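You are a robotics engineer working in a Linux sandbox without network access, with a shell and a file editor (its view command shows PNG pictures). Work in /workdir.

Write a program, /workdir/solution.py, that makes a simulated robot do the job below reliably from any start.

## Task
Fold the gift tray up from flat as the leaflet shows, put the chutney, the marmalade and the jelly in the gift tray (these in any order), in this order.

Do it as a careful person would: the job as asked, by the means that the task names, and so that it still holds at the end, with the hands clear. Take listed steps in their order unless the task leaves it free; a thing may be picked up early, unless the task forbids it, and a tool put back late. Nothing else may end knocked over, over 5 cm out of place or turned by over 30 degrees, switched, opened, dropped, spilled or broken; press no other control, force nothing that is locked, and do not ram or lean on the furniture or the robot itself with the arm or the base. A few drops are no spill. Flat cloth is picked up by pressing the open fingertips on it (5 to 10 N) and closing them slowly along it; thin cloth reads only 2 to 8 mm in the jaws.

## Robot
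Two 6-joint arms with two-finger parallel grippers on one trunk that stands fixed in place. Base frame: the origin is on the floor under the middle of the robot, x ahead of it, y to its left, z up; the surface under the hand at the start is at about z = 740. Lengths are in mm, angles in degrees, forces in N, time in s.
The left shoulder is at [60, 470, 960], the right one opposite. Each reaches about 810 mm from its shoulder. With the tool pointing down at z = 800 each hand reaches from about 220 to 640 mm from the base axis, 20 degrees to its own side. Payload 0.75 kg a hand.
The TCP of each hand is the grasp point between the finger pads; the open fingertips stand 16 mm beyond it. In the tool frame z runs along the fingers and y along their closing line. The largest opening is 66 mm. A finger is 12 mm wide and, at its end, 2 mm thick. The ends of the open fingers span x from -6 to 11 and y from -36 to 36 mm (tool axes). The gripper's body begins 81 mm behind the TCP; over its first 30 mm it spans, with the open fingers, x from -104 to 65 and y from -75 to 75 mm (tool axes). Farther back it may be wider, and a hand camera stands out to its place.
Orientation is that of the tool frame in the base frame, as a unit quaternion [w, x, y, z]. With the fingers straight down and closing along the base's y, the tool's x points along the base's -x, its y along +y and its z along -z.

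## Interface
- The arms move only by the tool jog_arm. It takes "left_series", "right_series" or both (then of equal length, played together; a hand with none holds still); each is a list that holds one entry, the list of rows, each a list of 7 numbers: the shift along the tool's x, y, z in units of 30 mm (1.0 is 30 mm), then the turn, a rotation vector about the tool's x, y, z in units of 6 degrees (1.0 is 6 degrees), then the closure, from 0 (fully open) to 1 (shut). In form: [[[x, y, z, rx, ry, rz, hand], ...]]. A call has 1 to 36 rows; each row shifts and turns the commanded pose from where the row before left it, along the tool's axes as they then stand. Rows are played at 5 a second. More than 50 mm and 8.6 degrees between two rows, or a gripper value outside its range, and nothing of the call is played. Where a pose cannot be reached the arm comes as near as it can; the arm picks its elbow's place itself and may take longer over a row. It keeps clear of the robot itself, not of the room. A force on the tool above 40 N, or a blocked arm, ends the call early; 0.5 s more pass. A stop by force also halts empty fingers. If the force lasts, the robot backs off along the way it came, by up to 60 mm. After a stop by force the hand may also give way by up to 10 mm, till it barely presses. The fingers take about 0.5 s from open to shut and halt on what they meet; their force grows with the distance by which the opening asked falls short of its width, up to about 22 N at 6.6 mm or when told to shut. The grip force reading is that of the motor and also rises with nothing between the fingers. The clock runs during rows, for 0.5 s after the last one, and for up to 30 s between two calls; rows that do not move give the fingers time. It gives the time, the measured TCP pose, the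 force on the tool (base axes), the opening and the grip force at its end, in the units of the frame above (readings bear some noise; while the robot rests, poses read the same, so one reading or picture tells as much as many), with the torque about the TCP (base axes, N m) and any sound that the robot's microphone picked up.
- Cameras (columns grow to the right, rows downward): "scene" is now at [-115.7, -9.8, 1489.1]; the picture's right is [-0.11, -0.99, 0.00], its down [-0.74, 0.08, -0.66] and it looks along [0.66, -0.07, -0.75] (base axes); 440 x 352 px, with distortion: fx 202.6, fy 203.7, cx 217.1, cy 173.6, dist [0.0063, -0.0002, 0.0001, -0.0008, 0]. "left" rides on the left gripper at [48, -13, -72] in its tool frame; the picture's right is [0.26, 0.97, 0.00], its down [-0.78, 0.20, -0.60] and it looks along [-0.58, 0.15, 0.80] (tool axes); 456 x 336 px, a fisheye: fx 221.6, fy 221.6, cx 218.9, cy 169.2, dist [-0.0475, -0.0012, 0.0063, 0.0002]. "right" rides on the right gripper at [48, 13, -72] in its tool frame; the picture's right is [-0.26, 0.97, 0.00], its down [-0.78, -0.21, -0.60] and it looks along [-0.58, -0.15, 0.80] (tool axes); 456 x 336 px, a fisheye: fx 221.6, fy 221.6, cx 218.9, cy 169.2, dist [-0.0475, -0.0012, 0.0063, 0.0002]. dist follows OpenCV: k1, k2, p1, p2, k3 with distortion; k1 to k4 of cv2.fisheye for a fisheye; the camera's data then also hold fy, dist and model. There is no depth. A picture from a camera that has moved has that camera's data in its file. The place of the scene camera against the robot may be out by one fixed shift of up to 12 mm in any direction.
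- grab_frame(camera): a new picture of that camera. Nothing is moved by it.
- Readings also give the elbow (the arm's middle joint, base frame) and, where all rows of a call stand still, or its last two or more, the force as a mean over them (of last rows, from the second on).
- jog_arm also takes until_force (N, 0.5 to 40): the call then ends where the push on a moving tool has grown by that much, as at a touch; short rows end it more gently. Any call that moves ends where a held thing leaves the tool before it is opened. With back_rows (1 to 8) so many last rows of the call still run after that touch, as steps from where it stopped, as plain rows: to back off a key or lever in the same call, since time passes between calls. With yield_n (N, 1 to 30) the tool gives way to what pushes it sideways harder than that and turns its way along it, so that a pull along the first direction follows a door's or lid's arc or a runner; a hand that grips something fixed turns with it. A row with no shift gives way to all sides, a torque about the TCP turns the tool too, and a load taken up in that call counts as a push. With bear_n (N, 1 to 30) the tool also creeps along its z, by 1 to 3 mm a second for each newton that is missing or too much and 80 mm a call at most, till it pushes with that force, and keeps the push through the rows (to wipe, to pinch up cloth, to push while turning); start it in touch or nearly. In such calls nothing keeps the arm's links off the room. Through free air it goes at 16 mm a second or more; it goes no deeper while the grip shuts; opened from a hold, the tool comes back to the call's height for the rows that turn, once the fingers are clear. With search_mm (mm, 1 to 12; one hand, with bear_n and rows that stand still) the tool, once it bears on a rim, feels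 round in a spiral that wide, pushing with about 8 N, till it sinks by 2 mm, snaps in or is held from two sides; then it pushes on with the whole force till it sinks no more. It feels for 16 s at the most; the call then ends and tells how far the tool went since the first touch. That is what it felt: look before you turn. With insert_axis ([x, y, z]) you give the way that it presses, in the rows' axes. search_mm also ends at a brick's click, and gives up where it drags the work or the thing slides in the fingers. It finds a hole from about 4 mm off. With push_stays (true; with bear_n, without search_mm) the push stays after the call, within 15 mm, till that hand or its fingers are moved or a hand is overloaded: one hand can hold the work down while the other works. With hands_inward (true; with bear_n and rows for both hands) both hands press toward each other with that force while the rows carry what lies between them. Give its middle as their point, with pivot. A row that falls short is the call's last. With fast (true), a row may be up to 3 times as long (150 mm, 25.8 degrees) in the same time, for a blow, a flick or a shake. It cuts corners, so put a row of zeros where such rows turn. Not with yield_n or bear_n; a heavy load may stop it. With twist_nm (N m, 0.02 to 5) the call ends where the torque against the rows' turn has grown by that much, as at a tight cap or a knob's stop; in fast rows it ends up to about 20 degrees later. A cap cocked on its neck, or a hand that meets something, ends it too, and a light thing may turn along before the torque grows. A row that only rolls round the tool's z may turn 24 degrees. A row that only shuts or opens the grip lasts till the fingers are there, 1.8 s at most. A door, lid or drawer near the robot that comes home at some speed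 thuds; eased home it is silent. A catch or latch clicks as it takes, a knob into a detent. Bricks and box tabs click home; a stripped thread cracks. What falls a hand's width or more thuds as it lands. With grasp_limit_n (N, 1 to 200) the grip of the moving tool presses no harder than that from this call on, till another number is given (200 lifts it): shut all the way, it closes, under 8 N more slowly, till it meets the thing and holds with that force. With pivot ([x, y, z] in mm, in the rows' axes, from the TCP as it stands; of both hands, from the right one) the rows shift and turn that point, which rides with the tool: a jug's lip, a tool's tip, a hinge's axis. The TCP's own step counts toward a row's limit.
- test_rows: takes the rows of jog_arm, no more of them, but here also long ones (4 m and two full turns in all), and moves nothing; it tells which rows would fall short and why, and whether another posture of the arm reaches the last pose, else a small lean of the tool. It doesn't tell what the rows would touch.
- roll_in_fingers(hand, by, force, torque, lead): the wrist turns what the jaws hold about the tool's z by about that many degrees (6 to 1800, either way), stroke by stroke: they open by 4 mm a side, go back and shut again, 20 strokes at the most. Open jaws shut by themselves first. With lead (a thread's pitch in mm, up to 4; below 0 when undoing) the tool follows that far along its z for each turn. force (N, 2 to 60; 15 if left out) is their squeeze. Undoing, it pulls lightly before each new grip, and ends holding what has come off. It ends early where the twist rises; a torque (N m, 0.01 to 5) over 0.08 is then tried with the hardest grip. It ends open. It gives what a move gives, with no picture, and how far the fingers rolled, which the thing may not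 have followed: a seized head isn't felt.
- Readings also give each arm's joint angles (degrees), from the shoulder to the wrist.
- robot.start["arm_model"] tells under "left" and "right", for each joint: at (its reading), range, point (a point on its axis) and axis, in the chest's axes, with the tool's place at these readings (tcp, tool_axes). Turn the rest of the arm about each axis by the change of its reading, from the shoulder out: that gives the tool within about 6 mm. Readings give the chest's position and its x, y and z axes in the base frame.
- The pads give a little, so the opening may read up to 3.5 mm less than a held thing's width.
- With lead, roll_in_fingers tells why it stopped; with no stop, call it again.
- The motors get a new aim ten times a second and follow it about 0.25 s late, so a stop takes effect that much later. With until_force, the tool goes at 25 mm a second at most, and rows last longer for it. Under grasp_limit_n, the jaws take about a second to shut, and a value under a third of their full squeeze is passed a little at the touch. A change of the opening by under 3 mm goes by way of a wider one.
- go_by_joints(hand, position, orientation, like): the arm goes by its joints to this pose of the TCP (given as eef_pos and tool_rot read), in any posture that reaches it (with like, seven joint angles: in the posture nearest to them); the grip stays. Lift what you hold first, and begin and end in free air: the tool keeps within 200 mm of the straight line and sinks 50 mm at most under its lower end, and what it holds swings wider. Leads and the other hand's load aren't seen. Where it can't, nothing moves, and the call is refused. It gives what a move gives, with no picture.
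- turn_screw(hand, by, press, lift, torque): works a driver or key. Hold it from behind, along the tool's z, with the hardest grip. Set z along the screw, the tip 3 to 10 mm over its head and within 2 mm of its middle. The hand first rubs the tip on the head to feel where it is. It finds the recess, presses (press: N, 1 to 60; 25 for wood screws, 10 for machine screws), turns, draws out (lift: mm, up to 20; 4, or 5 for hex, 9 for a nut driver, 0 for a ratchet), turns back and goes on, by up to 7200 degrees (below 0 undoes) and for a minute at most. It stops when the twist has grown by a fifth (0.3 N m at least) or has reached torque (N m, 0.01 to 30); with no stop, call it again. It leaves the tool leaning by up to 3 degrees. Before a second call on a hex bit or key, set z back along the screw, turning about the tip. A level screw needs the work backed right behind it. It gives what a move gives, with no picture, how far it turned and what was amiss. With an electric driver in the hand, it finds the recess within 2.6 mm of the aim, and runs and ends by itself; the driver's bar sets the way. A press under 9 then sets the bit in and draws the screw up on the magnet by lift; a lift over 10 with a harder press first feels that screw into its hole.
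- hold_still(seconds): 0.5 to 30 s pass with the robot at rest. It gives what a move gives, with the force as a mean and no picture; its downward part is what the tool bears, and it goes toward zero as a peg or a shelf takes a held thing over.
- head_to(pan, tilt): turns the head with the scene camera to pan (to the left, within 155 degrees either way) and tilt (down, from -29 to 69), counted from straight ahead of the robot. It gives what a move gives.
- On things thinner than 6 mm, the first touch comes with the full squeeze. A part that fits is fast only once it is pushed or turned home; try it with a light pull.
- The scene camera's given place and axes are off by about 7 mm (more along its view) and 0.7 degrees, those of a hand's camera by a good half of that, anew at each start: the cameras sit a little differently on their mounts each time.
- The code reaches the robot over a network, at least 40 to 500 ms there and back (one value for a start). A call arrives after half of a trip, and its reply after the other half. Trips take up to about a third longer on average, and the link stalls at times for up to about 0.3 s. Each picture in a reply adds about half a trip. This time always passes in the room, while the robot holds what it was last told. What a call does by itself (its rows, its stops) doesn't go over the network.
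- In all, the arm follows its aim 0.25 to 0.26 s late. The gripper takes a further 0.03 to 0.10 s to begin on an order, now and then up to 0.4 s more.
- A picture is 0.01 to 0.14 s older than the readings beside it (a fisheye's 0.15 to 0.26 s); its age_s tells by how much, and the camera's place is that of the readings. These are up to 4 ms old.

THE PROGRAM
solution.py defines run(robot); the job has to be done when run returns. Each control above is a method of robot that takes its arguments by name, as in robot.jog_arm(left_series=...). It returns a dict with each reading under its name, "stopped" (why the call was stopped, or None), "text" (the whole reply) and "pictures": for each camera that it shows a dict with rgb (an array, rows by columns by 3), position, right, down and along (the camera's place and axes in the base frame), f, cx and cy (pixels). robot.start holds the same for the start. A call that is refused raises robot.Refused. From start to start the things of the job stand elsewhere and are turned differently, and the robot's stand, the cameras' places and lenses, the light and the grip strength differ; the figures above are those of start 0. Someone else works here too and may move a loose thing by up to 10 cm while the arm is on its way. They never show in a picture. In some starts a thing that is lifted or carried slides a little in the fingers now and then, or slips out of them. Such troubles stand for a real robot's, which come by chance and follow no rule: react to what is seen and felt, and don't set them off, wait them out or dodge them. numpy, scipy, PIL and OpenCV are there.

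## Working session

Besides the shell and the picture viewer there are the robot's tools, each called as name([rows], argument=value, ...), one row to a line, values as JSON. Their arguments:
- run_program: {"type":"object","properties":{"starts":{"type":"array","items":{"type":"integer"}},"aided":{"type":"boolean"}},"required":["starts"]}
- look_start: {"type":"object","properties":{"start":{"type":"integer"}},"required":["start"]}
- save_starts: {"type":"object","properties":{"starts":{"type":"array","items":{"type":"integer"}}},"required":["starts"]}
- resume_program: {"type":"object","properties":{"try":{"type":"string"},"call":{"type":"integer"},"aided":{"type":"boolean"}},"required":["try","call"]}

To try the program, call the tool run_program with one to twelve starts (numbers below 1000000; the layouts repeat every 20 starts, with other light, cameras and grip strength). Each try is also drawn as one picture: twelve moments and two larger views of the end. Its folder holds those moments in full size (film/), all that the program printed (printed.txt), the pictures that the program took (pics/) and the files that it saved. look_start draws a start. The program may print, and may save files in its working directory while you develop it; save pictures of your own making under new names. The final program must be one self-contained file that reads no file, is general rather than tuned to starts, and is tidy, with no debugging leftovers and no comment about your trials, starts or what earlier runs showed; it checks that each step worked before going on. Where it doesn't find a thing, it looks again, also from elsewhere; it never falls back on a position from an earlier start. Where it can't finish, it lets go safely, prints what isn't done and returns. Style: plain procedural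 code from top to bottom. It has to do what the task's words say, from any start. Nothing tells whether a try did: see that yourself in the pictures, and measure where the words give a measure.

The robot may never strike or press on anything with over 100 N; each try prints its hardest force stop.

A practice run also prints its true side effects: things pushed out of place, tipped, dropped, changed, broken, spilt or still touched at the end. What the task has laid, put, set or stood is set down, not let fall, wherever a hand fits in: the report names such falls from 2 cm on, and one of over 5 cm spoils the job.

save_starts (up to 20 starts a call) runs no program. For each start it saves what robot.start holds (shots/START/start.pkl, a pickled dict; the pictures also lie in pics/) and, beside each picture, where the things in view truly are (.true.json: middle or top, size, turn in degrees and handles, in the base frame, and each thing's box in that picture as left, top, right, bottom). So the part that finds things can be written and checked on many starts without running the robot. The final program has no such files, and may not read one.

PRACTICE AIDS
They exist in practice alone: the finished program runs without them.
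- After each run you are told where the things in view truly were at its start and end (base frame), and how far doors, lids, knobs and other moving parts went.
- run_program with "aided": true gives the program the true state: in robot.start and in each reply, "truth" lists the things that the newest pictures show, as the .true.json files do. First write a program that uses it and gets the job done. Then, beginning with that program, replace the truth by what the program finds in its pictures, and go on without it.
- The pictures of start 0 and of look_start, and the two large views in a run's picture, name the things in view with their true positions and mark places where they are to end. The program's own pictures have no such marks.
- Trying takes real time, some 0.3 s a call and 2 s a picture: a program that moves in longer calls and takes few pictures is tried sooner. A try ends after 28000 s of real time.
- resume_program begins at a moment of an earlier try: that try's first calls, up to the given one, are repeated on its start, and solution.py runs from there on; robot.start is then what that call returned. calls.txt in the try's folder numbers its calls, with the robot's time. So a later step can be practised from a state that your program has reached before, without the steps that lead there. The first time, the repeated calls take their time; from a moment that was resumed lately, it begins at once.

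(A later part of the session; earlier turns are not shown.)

run_program(starts=[1,2,4,8,14,16], aided=true)

```text
start 1: the program ran to its end; ended at 994 s after 400 calls; force stops 0; side effects: none; picture: runs/037_start1/film.png
truly, at the start (base frame, mm): gift tray middle [450.0, -56.0, 741.0], turned -52.0 degrees; chutney middle [508.0, 376.0, 771.0], turned -123.0 degrees; gift tray inside top [454.0, -54.0, 743.0], turned -52.0 degrees; marmalade middle [412.0, -390.0, 771.0], turned 8.0 degrees; jelly middle [584.0, -380.0, 771.0], turned -107.0 degrees; gift tray left outer wall middle [362.0, 57.0, 741.0], turned to 0.0 degrees (shut 90.0, open 0.0); gift tray left wall top middle [346.0, 78.0, 741.0], turned to -0.0 degrees (shut 90.0, open 0.0); gift tray left inner wall middle [331.0, 98.0, 741.0], turned to -0.0 degrees (shut 90.0, open 0.0); gift tray left front ear middle [299.0, 7.0, 741.0], turned to -0.0 degrees (shut 90.0, open 0.0); gift tray left back ear middle [426.0, 106.0, 741.0], turned to 0.0 degrees (shut 90.0, open 0.0); gift tray front wall middle [386.0, -106.0, 741.0], turned to -0.0 degrees (shut 90.0, open 0.0); gift tray right front ear middle [475.0, -218.0, 741.0], turned to 0.0 degrees (shut 90.0, open 0.0); gift tray back wall middle [515.0, -6.0, 741.0], turned to -0.0 degrees (shut 90.0, open 0.0); gift tray right inner wall middle [570.0, -210.0, 741.0], turned to -0.0 degrees (shut 90.0, open 0.0); gift tray right wall top middle [555.0, -190.0, 741.0], turned to -0.0 degrees (shut 90.0, open 0.0); gift tray right outer wall middle [539.0, -169.0, 741.0], turned to 0.0 degrees (shut 90.0, open 0.0)
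truly, at the end (base frame, mm): gift tray middle [406.0, -1.0, 741.0], turned -85.0 degrees; chutney middle [508.0, 376.0, 771.0], turned -123.0 degrees; gift tray inside top [410.0, -1.0, 743.0], turned -85.0 degrees; marmalade middle [412.0, -69.0, 774.0], turned 60.0 degrees; jelly middle [407.0, -1.0, 774.0], turned -63.0 degrees; gift tray right wall top middle [416.0, -119.0, 786.0], turned to 89.2 degrees (shut 90.0, open 0.0); gift tray right front ear middle [382.0, -121.0, 763.0], turned to 89.5 degrees (shut 90.0, open 0.0); gift tray left wall top middle [396.0, 116.0, 787.0], turned to 87.8 degrees (shut 90.0, open 0.0); gift tray right outer wall middle [416.0, -122.0, 764.0], turned to 89.3 degrees (shut 90.0, open 0.0); gift tray right inner wall middle [416.0, -115.0, 764.0], turned to 89.9 degrees (shut 90.0, open 0.0); gift tray left front ear middle [363.0, 113.0, 763.0], turned to 89.5 degrees (shut 90.0, open 0.0); gift tray left outer wall middle [396.0, 119.0, 764.0], turned to 89.3 degrees (shut 90.0, open 0.0); gift tray left inner wall middle [397.0, 112.0, 765.0], turned to 91.3 degrees (shut 90.0, open 0.0); gift tray left back ear middle [431.0, 119.0, 764.0], turned to 89.5 degrees (shut 90.0, open 0.0); gift tray right back ear middle [451.0, -116.0, 764.0], turned to 89.5 degrees (shut 90.0, open 0.0)
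truly, parts that move: gift tray left outer wall turns from 90 (shut) to 0 (open) degrees: 0 at the start, -0.1 to 90.5 on the way, 89.3 at the end; gift tray left wall top turns from 90 (shut) to 0 (open) degrees: -0 at the start, -0 to 87.9 on the way, 87.8 at the end; gift tray left inner wall turns from 90 (shut) to 0 (open) degrees: -0 at the start, -0 to 110.5 on the way, 91.3 at the end; gift tray left front ear turns from 90 (shut) to 0 (open) degrees: -0 at the start, -78.2 to 172 on the way, 89.5 at the end; gift tray left back ear turns from 90 (shut) to 0 (open) degrees: 0 at the start, -77.2 to 172 on the way, 89.5 at the end; gift tray front wall turns from 90 (shut) to 0 (open) degrees: -0 at the start, -0 to 160.8 on the way, 89.3 at the end; gift tray right front ear turns from 90 (shut) to 0 (open) degrees: 0 at the start, -78.2 to 160.2 on the way, 89.5 at the end; gift tray back wall turns from 90 (shut) to 0 (open) degrees: -0 at the start, -0 to 160.5 on the way, 86.3 at the end
loosen the right end: not done yet
put the chutney in: the tray or a jar is not to be seen
put the chutney in: the tray or a jar is not to be seen
put the chutney in: the tray or a jar is not to be seen
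put the chutney in: the tray or a jar is not to be seen
put the chutney in: the tray or a jar is not to be seen
put the chutney in: the tray or a jar is not to be seen
Stopped: could not put the chutney in. Not done: putting the chutney in.

start 2: the program ran to its end; ended at 121 s after 87 calls; force stops 0; side effects: none; picture: runs/037_start2/film.png
truly, at the start (base frame, mm): gift tray middle [406.0, 103.0, 741.0], turned -109.0 degrees; chutney middle [321.0, 324.0, 771.0], turned -19.0 degrees; gift tray inside top [410.0, 102.0, 743.0], turned -109.0 degrees; marmalade middle [570.0, 15.0, 771.0], turned 26.0 degrees; jelly middle [348.0, -236.0, 771.0], turned -138.0 degrees; gift tray left front ear middle [377.0, 264.0, 741.0], turned to -0.0 degrees (shut 90.0, open 0.0); gift tray left outer wall middle [453.0, 239.0, 741.0], turned to 0.0 degrees (shut 90.0, open 0.0); gift tray left wall top middle [461.0, 263.0, 741.0], turned to -0.0 degrees (shut 90.0, open 0.0); gift tray left inner wall middle [470.0, 287.0, 741.0], turned to -0.0 degrees (shut 90.0, open 0.0); gift tray front wall middle [329.0, 130.0, 741.0], turned to -0.0 degrees (shut 90.0, open 0.0); gift tray left back ear middle [529.0, 212.0, 741.0], turned to 0.0 degrees (shut 90.0, open 0.0); gift tray back wall middle [483.0, 76.0, 741.0], turned to -0.0 degrees (shut 90.0, open 0.0); gift tray right inner wall middle [342.0, -81.0, 741.0], turned to -0.0 degrees (shut 90.0, open 0.0); gift tray right wall top middle [351.0, -57.0, 741.0], turned to -0.0 degrees (shut 90.0, open 0.0); gift tray right front ear middle [283.0, -6.0, 741.0], turned to 0.0 degrees (shut 90.0, open 0.0); gift tray right outer wall middle [359.0, -33.0, 741.0], turned to 0.0 degrees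 (shut 90.0, open 0.0)
truly, at the end (base frame, mm): gift tray middle [406.0, 103.0, 741.0], turned -109.0 degrees; chutney middle [280.0, 344.0, 771.0], turned -19.0 degrees; gift tray inside top [410.0, 102.0, 743.0], turned -109.0 degrees; marmalade middle [570.0, 15.0, 771.0], turned 26.0 degrees; jelly middle [359.0, -329.0, 771.0], turned -152.0 degrees; gift tray left front ear middle [377.0, 264.0, 741.0], turned to -0.0 degrees (shut 90.0, open 0.0); gift tray left inner wall middle [470.0, 287.0, 741.0], turned to -0.0 degrees (shut 90.0, open 0.0); gift tray left wall top middle [461.0, 263.0, 741.0], turned to -0.0 degrees (shut 90.0, open 0.0); gift tray left outer wall middle [453.0, 239.0, 741.0], turned to 0.0 degrees (shut 90.0, open 0.0); gift tray front wall middle [329.0, 130.0, 741.0], turned to -0.0 degrees (shut 90.0, open 0.0); gift tray left back ear middle [529.0, 212.0, 741.0], turned to 0.0 degrees (shut 90.0, open 0.0); gift tray right inner wall middle [342.0, -81.0, 741.0], turned to -0.0 degrees (shut 90.0, open 0.0); gift tray right wall top middle [351.0, -57.0, 741.0], turned to -0.0 degrees (shut 90.0, open 0.0)
truly, parts that move: gift tray left front ear turns from 90 (shut) to 0 (open) degrees: -0 at the start, -0 to -0 on the way, -0 at the end; gift tray left outer wall turns from 90 (shut) to 0 (open) degrees: 0 at the start, 0 to 0 on the way, 0 at the end; gift tray left wall top turns from 90 (shut) to 0 (open) degrees: -0 at the start, -0 to -0 on the way, -0 at the end; gift tray left inner wall turns from 90 (shut) to 0 (open) degrees: -0 at the start, -0 to -0 on the way, -0 at the end; gift tray front wall turns from 90 (shut) to 0 (open) degrees: -0 at the start, -0 to -0 on the way, -0 at the end; gift tray left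 back ear turns from 90 (shut) to 0 (open) degrees: 0 at the start, 0 to 0 on the way, 0 at the end; gift tray back wall turns from 90 (shut) to 0 (open) degrees: -0 at the start, -0 to -0 on the way, -0 at the end; gift tray right inner wall turns from 90 (shut) to 0 (open) degrees: -0 at the start, -0 to -0 on the way, -0 at the end
loosen the far wall: there is no free place for the marmalade
loosen the far wall: there is no free place for the marmalade
loosen the far wall: there is no free place for the marmalade
loosen the far wall: there is no free place for the marmalade
loosen the far wall: there is no free place for the marmalade
loosen the far wall: there is no free place for the marmalade
Stopped: could not loosen the far wall. Not done: folding the tray, putting the chutney in, putting the marmal

start 4: the program ran to its end; ended at 916 s after 375 calls; force stops 0; side effects: none; picture: runs/037_start4/film.png
truly, at the start (base frame, mm): gift tray middle [472.0, -29.0, 741.0], turned 74.0 degrees; chutney middle [328.0, 214.0, 771.0], turned 34.0 degrees; gift tray inside top [468.0, -27.0, 743.0], turned 74.0 degrees; marmalade middle [350.0, -242.0, 771.0], turned -160.0 degrees; jelly middle [558.0, -338.0, 771.0], turned -43.0 degrees; gift tray left inner wall middle [420.0, -216.0, 741.0], turned to -0.0 degrees (shut 90.0, open 0.0); gift tray left wall top middle [426.0, -192.0, 741.0], turned to -0.0 degrees (shut 90.0, open 0.0); gift tray left outer wall middle [433.0, -167.0, 741.0], turned to 0.0 degrees (shut 90.0, open 0.0); gift tray left front ear middle [511.0, -188.0, 741.0], turned to -0.0 degrees (shut 90.0, open 0.0); gift tray left back ear middle [356.0, -145.0, 741.0], turned to 0.0 degrees (shut 90.0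, open 0.0); gift tray back wall middle [393.0, -7.0, 741.0], turned to -0.0 degrees (shut 90.0, open 0.0); gift tray right back ear middle [433.0, 131.0, 741.0], turned to -0.0 degrees (shut 90.0, open 0.0); gift tray front wall middle [551.0, -50.0, 741.0], turned to -0.0 degrees (shut 90.0, open 0.0); gift tray right outer wall middle [510.0, 110.0, 741.0], turned to 0.0 degrees (shut 90.0, open 0.0); gift tray right wall top middle [517.0, 135.0, 741.0], turned to -0.0 degrees (shut 90.0, open 0.0); gift tray right inner wall middle [524.0, 159.0, 741.0], turned to -0.0 degrees (shut 90.0, open 0.0)
truly, at the end (base frame, mm): gift tray middle [404.0, 6.0, 741.0], turned 85.0 degrees; chutney middle [415.0, 71.0, 774.0], turned 10.0 degrees; gift tray inside top [400.0, 7.0, 743.0], turned 85.0 degrees; marmalade middle [401.0, -58.0, 774.0], turned -151.0 degrees; jelly middle [406.0, 7.0, 774.0], turned -5.0 degrees; gift tray right wall top middle [414.0, 124.0, 787.0], turned to 88.4 degrees (shut 90.0, open 0.0); gift tray left wall top middle [394.0, -111.0, 786.0], turned to 90.0 degrees (shut 90.0, open 0.0); gift tray right outer wall middle [415.0, 127.0, 764.0], turned to 89.3 degrees (shut 90.0, open 0.0); gift tray right inner wall middle [414.0, 120.0, 765.0], turned to 90.7 degrees (shut 90.0, open 0.0); gift tray left outer wall middle [394.0, -114.0, 764.0], turned to 89.3 degrees (shut 90.0, open 0.0); gift tray left inner wall middle [395.0, -107.0, 764.0], turned to 89.1 degrees (shut 90.0, open 0.0); gift tray right front ear middle [449.0, 121.0, 764.0], turned to 89.5 degrees (shut 90.0, open 0.0); gift tray left front ear middle [429.0, -114.0, 764.0], turned to 89.5 degrees (shut 90.0, open 0.0)
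truly, parts that move: gift tray left inner wall turns from 90 (shut) to 0 (open) degrees: -0 at the start, -0 to 110 on the way, 89.1 at the end; gift tray left wall top turns from 90 (shut) to 0 (open) degrees: -0 at the start, -0 to 98.6 on the way, 90 at the end; gift tray left outer wall turns from 90 (shut) to 0 (open) degrees: 0 at the start, 0 to 90 on the way, 89.3 at the end; gift tray left front ear turns from 90 (shut) to 0 (open) degrees: -0 at the start, -33.1 to 172 on the way, 89.5 at the end; gift tray left back ear turns from 90 (shut) to 0 (open) degrees: 0 at the start, -77.7 to 161.5 on the way, 89.5 at the end; gift tray back wall turns from 90 (shut) to 0 (open) degrees: -0 at the start, -0 to 160.6 on the way, 89.6 at the end; gift tray right back ear turns from 90 (shut) to 0 (open) degrees: -0 at the start, -77.7 to 165.7 on the way, 89.5 at the end; gift tray front wall turns from 90 (shut) to 0 (open) degrees: -0 at the start, -0 to 148.2 on the way, 86.3 at the end
loosen the far wall: not done yet
loosen the right end: not done yet
The tray is folded and holds the three jars.

start 8: the program ran to its end; ended at 853 s after 334 calls; force stops 0; side effects: none; picture: runs/037_start8/film.png
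truly, at the start (base frame, mm): gift tray middle [487.0, -44.0, 741.0], turned 97.0 degrees; chutney middle [372.0, 349.0, 771.0], turned 8.0 degrees; gift tray inside top [483.0, -44.0, 743.0], turned 97.0 degrees; marmalade middle [537.0, -311.0, 771.0], turned 26.0 degrees; jelly middle [322.0, -186.0, 771.0], turned -89.0 degrees; gift tray left back ear middle [425.0, -195.0, 741.0], turned to 0.0 degrees (shut 90.0, open 0.0); gift tray left wall top middle [508.0, -212.0, 741.0], turned to -0.0 degrees (shut 90.0, open 0.0); gift tray left inner wall middle [511.0, -237.0, 741.0], turned to -0.0 degrees (shut 90.0, open 0.0); gift tray left outer wall middle [505.0, -186.0, 741.0], turned to 0.0 degrees (shut 90.0, open 0.0); gift tray right back ear middle [390.0, 88.0, 741.0], turned to -0.0 degrees (shut 90.0, open 0.0); gift tray back wall middle [406.0, -54.0, 741.0], turned to -0.0 degrees (shut 90.0, open 0.0); gift tray left front ear middle [584.0, -176.0, 741.0], turned to -0.0 degrees (shut 90.0, open 0.0); gift tray right outer wall middle [469.0, 99.0, 741.0], turned to 0.0 degrees (shut 90.0, open 0.0); gift tray right wall top middle [466.0, 124.0, 741.0], turned to -0.0 degrees (shut 90.0, open 0.0); gift tray right inner wall middle [463.0, 150.0, 741.0], turned to -0.0 degrees (shut 90.0, open 0.0); gift tray front wall middle [568.0, -34.0, 741.0], turned to -0.0 degrees (shut 90.0, open 0.0)
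truly, at the end (base frame, mm): gift tray middle [399.0, 12.0, 741.0], turned 93.0 degrees; chutney middle [391.0, 72.0, 774.0], turned -48.0 degrees; gift tray inside top [395.0, 12.0, 743.0], turned 93.0 degrees; marmalade middle [400.0, 18.0, 774.0], turned 63.0 degrees; jelly middle [409.0, -53.0, 774.0], turned -86.0 degrees; gift tray right wall top middle [393.0, 130.0, 786.0], turned to 94.9 degrees (shut 90.0, open 0.0); gift tray right outer wall middle [393.0, 133.0, 764.0], turned to 89.4 degrees (shut 90.0, open 0.0); gift tray right inner wall middle [394.0, 126.0, 764.0], turned to 84.2 degrees (shut 90.0, open 0.0); gift tray left wall top middle [404.0, -105.0, 786.0], turned to 89.6 degrees (shut 90.0, open 0.0); gift tray left back ear middle [371.0, -107.0, 763.0], turned to 89.5 degrees (shut 90.0, open 0.0); gift tray left outer wall middle [404.0, -109.0, 764.0], turned to 89.3 degrees (shut 90.0, open 0.0); gift tray left inner wall middle [404.0, -101.0, 764.0], turned to 89.5 degrees (shut 90.0, open 0.0); gift tray left front ear middle [439.0, -104.0, 764.0], turned to 89.5 degrees (shut 90.0, open 0.0)
truly, parts that move: gift tray left back ear turns from 90 (shut) to 0 (open) degrees: 0 at the start, -77.4 to 167.3 on the way, 89.5 at the end; gift tray left wall top turns from 90 (shut) to 0 (open) degrees: -0 at the start, -0 to 98.4 on the way, 89.6 at the end; gift tray left inner wall turns from 90 (shut) to 0 (open) degrees: -0 at the start, -0 to 109 on the way, 89.5 at the end; gift tray left outer wall turns from 90 (shut) to 0 (open) degrees: 0 at the start, 0 to 90.4 on the way, 89.3 at the end; gift tray right back ear turns from 90 (shut) to 0 (open) degrees: -0 at the start, -77.4 to 172 on the way, 89.5 at the end; gift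 tray back wall turns from 90 (shut) to 0 (open) degrees: -0 at the start, -0 to 160.5 on the way, 89.7 at the end; gift tray left front ear turns from 90 (shut) to 0 (open) degrees: -0 at the start, -77.2 to 165.7 on the way, 89.5 at the end; gift tray right outer wall turns from 90 (shut) to 0 (open) degrees: 0 at the start, -0.1 to 90.7 on the way, 89.4 at the end
loosen the right end: not done yet
The tray is folded and holds the three jars.

start 14: the program ran to its end; ended at 1036 s after 431 calls; force stops 1, the hardest at 40 N; side effects: none; picture: runs/037_start14/film.png
truly, at the start (base frame, mm): gift tray middle [491.0, -179.0, 741.0], turned -80.0 degrees; chutney middle [434.0, 73.0, 771.0], turned 75.0 degrees; gift tray inside top [495.0, -178.0, 743.0], turned -80.0 degrees; marmalade middle [345.0, -353.0, 771.0], turned 4.0 degrees; jelly middle [288.0, -150.0, 771.0], turned -35.0 degrees; gift tray right front ear middle [437.0, -333.0, 741.0], turned to 0.0 degrees (shut 90.0, open 0.0); gift tray front wall middle [411.0, -193.0, 741.0], turned to -0.0 degrees (shut 90.0, open 0.0); gift tray right outer wall middle [516.0, -320.0, 741.0], turned to 0.0 degrees (shut 90.0, open 0.0); gift tray right wall top middle [520.0, -346.0, 741.0], turned to -0.0 degrees (shut 90.0, open 0.0); gift tray right inner wall middle [524.0, -371.0, 741.0], turned to -0.0 degrees (shut 90.0, open 0.0); gift tray left front ear middle [388.0, -52.0, 741.0], turned to -0.0 degrees (shut 90.0, open 0.0); gift tray left inner wall middle [458.0, 13.0, 741.0], turned to -0.0 degrees (shut 90.0, open 0.0); gift tray left wall top middle [462.0, -12.0, 741.0], turned to -0.0 degrees (shut 90.0, open 0.0); gift tray left outer wall middle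 [467.0, -37.0, 741.0], turned to 0.0 degrees (shut 90.0, open 0.0); gift tray right back ear middle [595.0, -306.0, 741.0], turned to -0.0 degrees (shut 90.0, open 0.0); gift tray back wall middle [572.0, -165.0, 741.0], turned to -0.0 degrees (shut 90.0, open 0.0)
truly, at the end (base frame, mm): gift tray middle [398.0, 1.0, 741.0], turned -86.0 degrees; chutney middle [397.0, 2.0, 774.0], turned 64.0 degrees; gift tray inside top [402.0, 1.0, 743.0], turned -86.0 degrees; marmalade middle [402.0, -64.0, 774.0], turned 47.0 degrees; jelly middle [394.0, 65.0, 774.0], turned -90.0 degrees; gift tray left wall top middle [391.0, 119.0, 786.0], turned to 89.4 degrees (shut 90.0, open 0.0); gift tray left front ear middle [356.0, 116.0, 764.0], turned to 89.5 degrees (shut 90.0, open 0.0); gift tray right wall top middle [405.0, -116.0, 786.0], turned to 89.7 degrees (shut 90.0, open 0.0); gift tray left outer wall middle [390.0, 122.0, 764.0], turned to 89.3 degrees (shut 90.0, open 0.0); gift tray left inner wall middle [391.0, 115.0, 764.0], turned to 89.7 degrees (shut 90.0, open 0.0); gift tray right outer wall middle [405.0, -120.0, 764.0], turned to 89.3 degrees (shut 90.0, open 0.0); gift tray right inner wall middle [405.0, -113.0, 764.0], turned to 89.4 degrees (shut 90.0, open 0.0); gift tray right back ear middle [440.0, -114.0, 764.0], turned to 89.5 degrees (shut 90.0, open 0.0)
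truly, parts that move: gift tray right front ear turns from 90 (shut) to 0 (open) degrees: 0 at the start, -78.9 to 165.3 on the way, 89.5 at the end; gift tray front wall turns from 90 (shut) to 0 (open) degrees: -0 at the start, -0 to 161.1 on the way, 87.8 at the end; gift tray right outer wall turns from 90 (shut) to 0 (open) degrees: 0 at the start, 0 to 90.6 on the way, 89.3 at the end; gift tray right wall top turns from 90 (shut) to 0 (open) degrees: -0 at the start, -0.1 to 97.9 on the way, 89.7 at the end; gift tray right inner wall turns from 90 (shut) to 0 (open) degrees: -0 at the start, -0 to 108.7 on the way, 89.4 at the end; gift tray left front ear turns from 90 (shut) to 0 (open) degrees: -0 at the start, -78.9 to 172 on the way, 89.5 at the end; gift tray left inner wall turns from 90 (shut) to 0 (open) degrees: -0 at the start, -0 to 109.2 on the way, 89.7 at the end; gift tray left wall top turns from 90 (shut) to 0 (open) degrees: -0 at the start, -0.3 to 97.4 on the way, 89.4 at the end
raise the far wall: stopped in row 11 (right hand): the force on the tool passed its limit at 40 N (the readin
put the chutney in: the chutney found no place to stand
The tray is folded and holds the three jars.

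start 16: the program ran to its end; ended at 67 s after 50 calls; force stops 0; side effects: none; picture: runs/037_start16/film.png
truly, at the start (base frame, mm): gift tray middle [479.0, -100.0, 741.0], turned -90.0 degrees; chutney middle [476.0, 433.0, 771.0], turned 82.0 degrees; gift tray inside top [483.0, -100.0, 743.0], turned -90.0 degrees; marmalade middle [663.0, -235.0, 771.0], turned 56.0 degrees; jelly middle [519.0, -344.0, 771.0], turned 169.0 degrees; gift tray right front ear middle [398.0, -243.0, 741.0], turned to 0.0 degrees (shut 90.0, open 0.0); gift tray right outer wall middle [478.0, -244.0, 741.0], turned to 0.0 degrees (shut 90.0, open 0.0); gift tray right wall top middle [478.0, -270.0, 741.0], turned to -0.0 degrees (shut 90.0, open 0.0); gift tray left front ear middle [399.0, 43.0, 741.0], turned to -0.0 degrees (shut 90.0, open 0.0); gift tray right inner wall middle [478.0, -295.0, 741.0], turned to -0.0 degrees (shut 90.0, open 0.0); gift tray front wall middle [397.0, -100.0, 741.0], turned to -0.0 degrees (shut 90.0, open 0.0); gift tray left inner wall middle [480.0, 94.0, 741.0], turned to -0.0 degrees (shut 90.0, open 0.0); gift tray left wall top middle [479.0, 69.0, 741.0], turned to -0.0 degrees (shut 90.0, open 0.0); gift tray left outer wall middle [479.0, 43.0, 741.0], turned to 0.0 degrees (shut 90.0, open 0.0); gift tray right back ear middle [558.0, -244.0, 741.0], turned to -0.0 degrees (shut 90.0, open 0.0); gift tray back wall middle [560.0, -101.0, 741.0], turned to -0.0 degrees (shut 90.0, open 0.0)
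truly, at the end (base frame, mm): gift tray middle [479.0, -100.0, 741.0], turned -90.0 degrees; chutney middle [476.0, 433.0, 771.0], turned 82.0 degrees; gift tray inside top [483.0, -100.0, 743.0], turned -90.0 degrees; marmalade middle [663.0, -235.0, 771.0], turned 56.0 degrees; jelly middle [519.0, -344.0, 771.0], turned 169.0 degrees; gift tray right front ear middle [398.0, -243.0, 741.0], turned to 0.0 degrees (shut 90.0, open 0.0); gift tray right inner wall middle [478.0, -295.0, 741.0], turned to -0.0 degrees (shut 90.0, open 0.0); gift tray right wall top middle [478.0, -270.0, 741.0], turned to -0.0 degrees (shut 90.0, open 0.0); gift tray right outer wall middle [478.0, -244.0, 741.0], turned to 0.0 degrees (shut 90.0, open 0.0); gift tray right back ear middle [558.0, -244.0, 741.0], turned to -0.0 degrees (shut 90.0, open 0.0); gift tray front wall middle [397.0, -100.0, 741.0], turned to -0.0 degrees (shut 90.0, open 0.0); gift tray left inner wall middle [480.0, 94.0, 741.0], turned to -0.0 degrees (shut 90.0, open 0.0)
truly, parts that move: gift tray right front ear turns from 90 (shut) to 0 (open) degrees: 0 at the start, 0 to 0 on the way, 0 at the end; gift tray right outer wall turns from 90 (shut) to 0 (open) degrees: 0 at the start, 0 to 0 on the way, 0 at the end; gift tray right wall top turns from 90 (shut) to 0 (open) degrees: -0 at the start, -0 to -0 on the way, -0 at the end; gift tray left front ear turns from 90 (shut) to 0 (open) degrees: -0 at the start, -0 to -0 on the way, -0 at the end; gift tray right inner wall turns from 90 (shut) to 0 (open) degrees: -0 at the start, -0 to -0 on the way, -0 at the end; gift tray front wall turns from 90 (shut) to 0 (open) degrees: -0 at the start, -0 to -0 on the way, -0 at the end; gift tray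 left inner wall turns from 90 (shut) to 0 (open) degrees: -0 at the start, -0 to -0 on the way, -0 at the end; gift tray left wall top turns from 90 (shut) to 0 (open) degrees: -0 at the start, -0 to -0 on the way, -0 at the end
loosen the far wall: there is no free place for the jelly
loosen the far wall: there is no free place for the jelly
loosen the far wall: there is no free place for the jelly
loosen the far wall: there is no free place for the jelly
loosen the far wall: there is no free place for the jelly
loosen the far wall: there is no free place for the jelly
Stopped: could not loosen the far wall. Not done: folding the tray, putting the chutney in, putting the marmal
```

```bash
cd /workdir && wc -l src/*.py && cat mk.sh && cat lg.sh && cat src/a_kin.py src/b_move.py
```

```text
   96 src/a_kin.py
  159 src/b_move.py
   43 src/c_cam.py
  186 src/d_model.py
  229 src/e_look.py
   63 src/f_hands.py
  153 src/g_jars.py
   83 src/h_room.py
  154 src/i_fold.py
   80 src/j_main.py
  112 src/x_dev.py
    9 src/y1.py
 1367 total
# sh mk.sh [STOP-prefix] [RESUME tuple]
cat src/a_kin.py src/b_move.py src/c_cam.py src/d_model.py src/e_look.py src/f_hands.py src/g_jars.py src/h_room.py src/i_fold.py src/j_main.py > final.py
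cat final.py src/x_dev.py > solution.py
echo "STOP = '$1'" >> solution.py
echo "RESUME = ${2:-None}" >> solution.py
[ -n "$3" ] && cat src/$3.py >> solution.py
python3 -m py_compile solution.py
# sh lg.sh RUN_startS "from-regex" nlines
awk "/$2/,0" runs/$1/log.txt | grep -v "look_round\|survey\|hover:\|hold:\|touch:\|take_stock\|let_go\|inspect:\|finger_bes" | cut -c1-${4:-130} | head -$3
import re

import cv2
import numpy as np
from scipy.spatial.transform import Rotation

SIGNS = (-1, 1)
HANDS = ("left", "right")
SIDE = {"left": 1, "right": -1}
OTHER = {"left": "right", "right": "left"}
TIP = np.array([4.3, 0.0, 16.0])
UP = np.array([0.0, 0.0, 1.0])
DOWN = np.diag([-1.0, 1.0, -1.0])
UPPER_ARM = np.array([59.55, 0.0, 300.0])
FOREARM = 300.0
WRIST_TO_TIP = TIP + [0, 0, 199.75]


def vec(*values):
    return np.array(values, float)


def unit(v):
    return np.asarray(v, float) / max(np.linalg.norm(v), 1e-9)


def rot(axis, degrees):
    """Rotation about the x, y or z axis."""
    c, s = np.cos(np.radians(degrees)), np.sin(np.radians(degrees))
    if axis == "x":
        return np.array([[1, 0, 0], [0, c, -s], [0, s, c]])
    if axis == "y":
        return np.array([[c, 0, s], [0, 1, 0], [-s, 0, c]])
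    return np.array([[c, -s, 0], [s, c, 0], [0, 0, 1]])


def from_rotvec(v):
    return cv2.Rodrigues(np.asarray(v, float))[0]


def to_rotvec(R):
    return Rotation.from_matrix(R).as_rotvec()


def shoulder(hand):
    return vec(60, 470 * SIDE[hand], 960)


def forward(hand, q):
    """Fingertip place, tool axes, joint points and joint axes at these joint angles."""
    R0 = rot("z", q[0])
    R2 = R0 @ rot("y", q[1] + q[2] - 90)
    R3 = R2 @ rot("x", q[3])
    R = R3 @ rot("y", q[4]) @ rot("x", q[5]) @ rot("y", 90)
    base = shoulder(hand)
    elbow = base + R0 @ rot("y", q[1]) @ UPPER_ARM
    wrist = elbow + FOREARM * R2[:, 0]
    points = np.array([base, base, elbow, wrist, wrist, wrist])
    axes = np.array([UP, R0[:, 1], R0[:, 1], R2[:, 0], R3[:, 1], R[:, 2]])
    return wrist + R @ WRIST_TO_TIP, R, points, axes


def inverse(hand, tip, R):
    """Joint angles (elbow up) that bring the fingertips to this pose."""
    w = tip - R @ WRIST_TO_TIP - shoulder(hand)
    upper = np.linalg.norm(UPPER_ARM)
    d = min(np.linalg.norm(w), upper + FOREARM - 0.5)
    kink = np.degrees(np.arctan2(UPPER_ARM[0], UPPER_ARM[2]))
    rise = np.degrees(np.arctan2(w[2], np.hypot(w[0], w[1])))
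    a = np.degrees(np.arccos((upper ** 2 + d ** 2 - FOREARM ** 2) / (2 * upper * d)))
    b = np.degrees(np.arccos((FOREARM ** 2 + d ** 2 - upper ** 2) / (2 * FOREARM * d)))
    q0 = np.degrees(np.arctan2(w[1], w[0]))
    q1 = 90 - kink - rise - a
    q2 = 90 + b - rise - q1
    M = (rot("z", q0) @ rot("y", q1 + q2 - 90)).T @ R @ rot("y", -90)
    wrist = [np.arctan2(M[1, 0], -M[2, 0]), np.arccos(np.clip(M[0, 0], -1, 1)), np.arctan2(M[0, 1], M[0, 2])]
    return np.r_[q0, q1, q2, np.degrees(wrist)]


def spare_reach(hand, tip, R):
    return 572 - np.linalg.norm(tip - R @ WRIST_TO_TIP - shoulder(hand))


def within_reach(hand, tip, R):
    """The same tool axes, leaning to the hand's own side as far as it takes to get there."""
    for lean in range(30):
        leaning = rot("x", -SIDE[hand] * lean) @ R
        if spare_reach(hand, tip, leaning) > 14:
            break
    return leaning


def joint_torques(hand, q, force):
    """Joint torques (N m) of a force at the fingertips."""
    tip, _, points, axes = forward(hand, q)
    return np.cross(axes, tip - points) @ force / 1000


STIFFNESS = vec(0.75, 4.6, 3.9, 1.36, 0.65, 0.18)
FRICTION = {"left": vec(0.31, 0.68, 0.56, 0.2, 0.2, 0.36), "right": vec(0.27, 0.84, 0.58, 0.2, 0.2, 0.34)}
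SAG = vec(0, 0.15, 0.2, 0.7, 0.5, 0)

world = {}
arms = {}


class Trouble(Exception):
    """A step of the job did not work."""


def note(reply):
    world["reply"] = reply
    world["clicks"] += str(reply.get("heard")).count("click")
    return reply


def reading(hand):
    """Fingertip pose as the motors read it."""
    w, x, y, z = world["reply"][hand + "_tool_rot"]
    R = Rotation.from_quat([x, y, z, w]).as_matrix()
    return np.array(world["reply"][hand + "_eef_pos"], float) + R @ TIP, R


def sag(hand, q):
    _, R, points, axes = forward(hand, q)
    links = [(0.8, 0.3 * points[1] + 0.7 * points[2], 1), (0.75, (points[2] + points[3]) / 2, 2),
             (0.85, points[3] + 90 * R[:, 2] - 12 * R[:, 0], 5)]
    return SAG * sum(mass * 0.00981 * np.cross(axes, at - points)[:, 2] * (np.arange(6) <= last)
                     for mass, at, last in links)


def take_stock(hand):
    """Make the hand's present pose its goal, and tell the robot so."""
    tip, R = reading(hand)
    q = inverse(hand, tip, R)
    tip, R = forward(hand, q + sag(hand, q))[:2]
    arms[hand].update(command=(tip, R), goal=true_pose(hand), q=q, way=np.zeros(6), push=np.zeros(3))
    command(hand, (tip, R))


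def true_pose(hand):
    tip, R = reading(hand)
    return tip + arms[hand]["shift"], arms[hand]["twist"] @ R


def correct(hand, shift, twist):
    """Take in how far the hand truly lies from where it is read."""
    arm = arms[hand]
    tip, R = arm["goal"]
    arm.update(goal=(tip + shift - arm["shift"], twist @ arm["twist"].T @ R), shift=shift, twist=twist)


def aim_for(hand, tip, R, gap, push):
    """Joint aims and opening that bring the soft arm to a pose, against its friction and sag, pushing with a force."""
    arm = arms[hand]
    q = inverse(hand, tip - arm["shift"], arm["twist"].T @ R)
    flex = 0.3 * joint_torques(hand, q, push - arm["push"]) / STIFFNESS
    arm["way"] = np.clip(arm["way"] + (q - arm["q"] + flex) / 0.05, -1, 1)
    arm.update(q=q, goal=(tip, R), gap=gap, push=push)
    return np.r_[q + sag(hand, q) + FRICTION[hand] * arm["way"] + arm["bias"] + joint_torques(hand, q, push) / STIFFNESS, gap]


def row_between(hand, pose, aim):
    (old_tip, old_R), (tip, R) = pose, forward(hand, aim)[:2]
    shift = old_R.T @ (tip - R @ TIP - old_tip + old_R @ TIP)
    return np.r_[shift / 30, np.degrees(to_rotvec(old_R.T @ R)) / 6, np.clip(1 - aim[6] / 66, 0, 1)]


def to(tip=None, R=None, gap=None, push=None, step=30.0, rows=1):
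    """One leg of a path; what is left out stays as it is."""
    return {"tip": tip, "R": R, "gap": gap, "push": push, "step": step, "rows": rows}


def waypoints(hand, legs):
    tip, R = arms[hand]["goal"]
    gap, push = arms[hand]["gap"], arms[hand]["push"]
    points = []
    for leg in legs:
        tip1, R1, gap1, push1 = [old if leg[key] is None else leg[key]
                                 for key, old in (("tip", tip), ("R", R), ("gap", gap), ("push", push))]
        turn = to_rotvec(R.T @ R1)
        n = int(np.ceil(max(leg["rows"], np.linalg.norm(tip1 - tip) / leg["step"], np.degrees(np.linalg.norm(turn)) / 5.5)))
        for t in np.arange(1, n + 1) / n:
            points.append((tip + t * (tip1 - tip), R @ from_rotvec(t * turn), gap + t * (gap1 - gap), push + t * (push1 - push)))
        tip, R, gap, push = tip1, R1, gap1, push1
    return points


def command(hand, pose):
    """Tell the robot the hand's commanded pose outright."""
    tip, R = pose
    x, y, z, w = Rotation.from_matrix(R).as_quat()
    note(world["robot"].go_by_joints(hand=hand, position=(tip - R @ TIP).tolist(), orientation=[w, x, y, z]))


def move_both(paths):
    """Play a path for each hand named."""
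    points = {hand: waypoints(hand, legs) for hand, legs in paths.items()}
    rows, poses = {hand: [] for hand in paths}, {hand: [] for hand in paths}
    for i in range(max(len(p) for p in points.values())):
        aims = {hand: aim_for(hand, *p[min(i, len(p) - 1)]) for hand, p in points.items()}
        steps = [row_between(hand, arms[hand]["command"], aim) for hand, aim in aims.items()]
        parts = 1 + int(max(max(np.linalg.norm(step[:3]) / 1.5, np.linalg.norm(step[3:6]) / 1.25) for step in steps))
        for hand, aim in aims.items():
            before = np.r_[inverse(hand, *arms[hand]["command"]), aim[6]]
            for between in np.linspace(before, aim, parts + 1)[1:]:
                rows[hand].append(row_between(hand, arms[hand]["command"], between).tolist())
                arms[hand]["command"] = forward(hand, between)[:2]
                poses[hand].append(arms[hand]["command"])
    done = 0
    while done < max(len(r) for r in rows.values()):
        reply = note(world["robot"].jog_arm(**{hand + "_series": [r[done:done + 36]] for hand, r in rows.items()}))
        if "out of reach" in reply["text"]:
            raise Trouble([line for line in reply["text"].split("\n") if "out of reach" in line][0])
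        if not reply["stopped"]:
            done += 36
        elif "left the tool" in reply["stopped"]:
            done += int(re.search(r"stopped in row (\d+)", reply["text"])[1])
            for hand in paths:
                command(hand, poses[hand][done - 1])
        else:
            raise Trouble(reply["stopped"])


def move(hand, *legs):
    move_both({hand: legs})


def jaws(hand, gap):
    arms[hand]["gap"] = gap
    note(world["robot"].jog_arm(**{hand + "_series": [[[0, 0, 0, 0, 0, 0, 1 - gap / 66]]]}))


def width(hand):
    return world["reply"][hand + "_width"]


def settle(hand, within=1.0, tries=3):
    """Trim the command till the readings show the fingertips at their goal."""
    arm = arms[hand]
    for _ in range(tries):
        if np.linalg.norm(true_pose(hand)[0] - arm["goal"][0]) < within:
            return
        q = inverse(hand, *reading(hand))
        lag = inverse(hand, *arm["command"]) - q - sag(hand, q) - FRICTION[hand] * arm["way"]
        arm["bias"] = np.clip(arm["bias"] + 0.7 * (lag - arm["bias"]), -0.7, 0.7)
        arm["q"] = q
        move(hand, to(rows=2))


def rest_at(hand, tip):
    """Take the place where a contact has halted the fingertips as their goal."""
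    arm = arms[hand]
    arm["goal"] = (tip, arm["goal"][1])
    arm["q"] = inverse(hand, tip - arm["shift"], arm["twist"].T @ arm["goal"][1])
```

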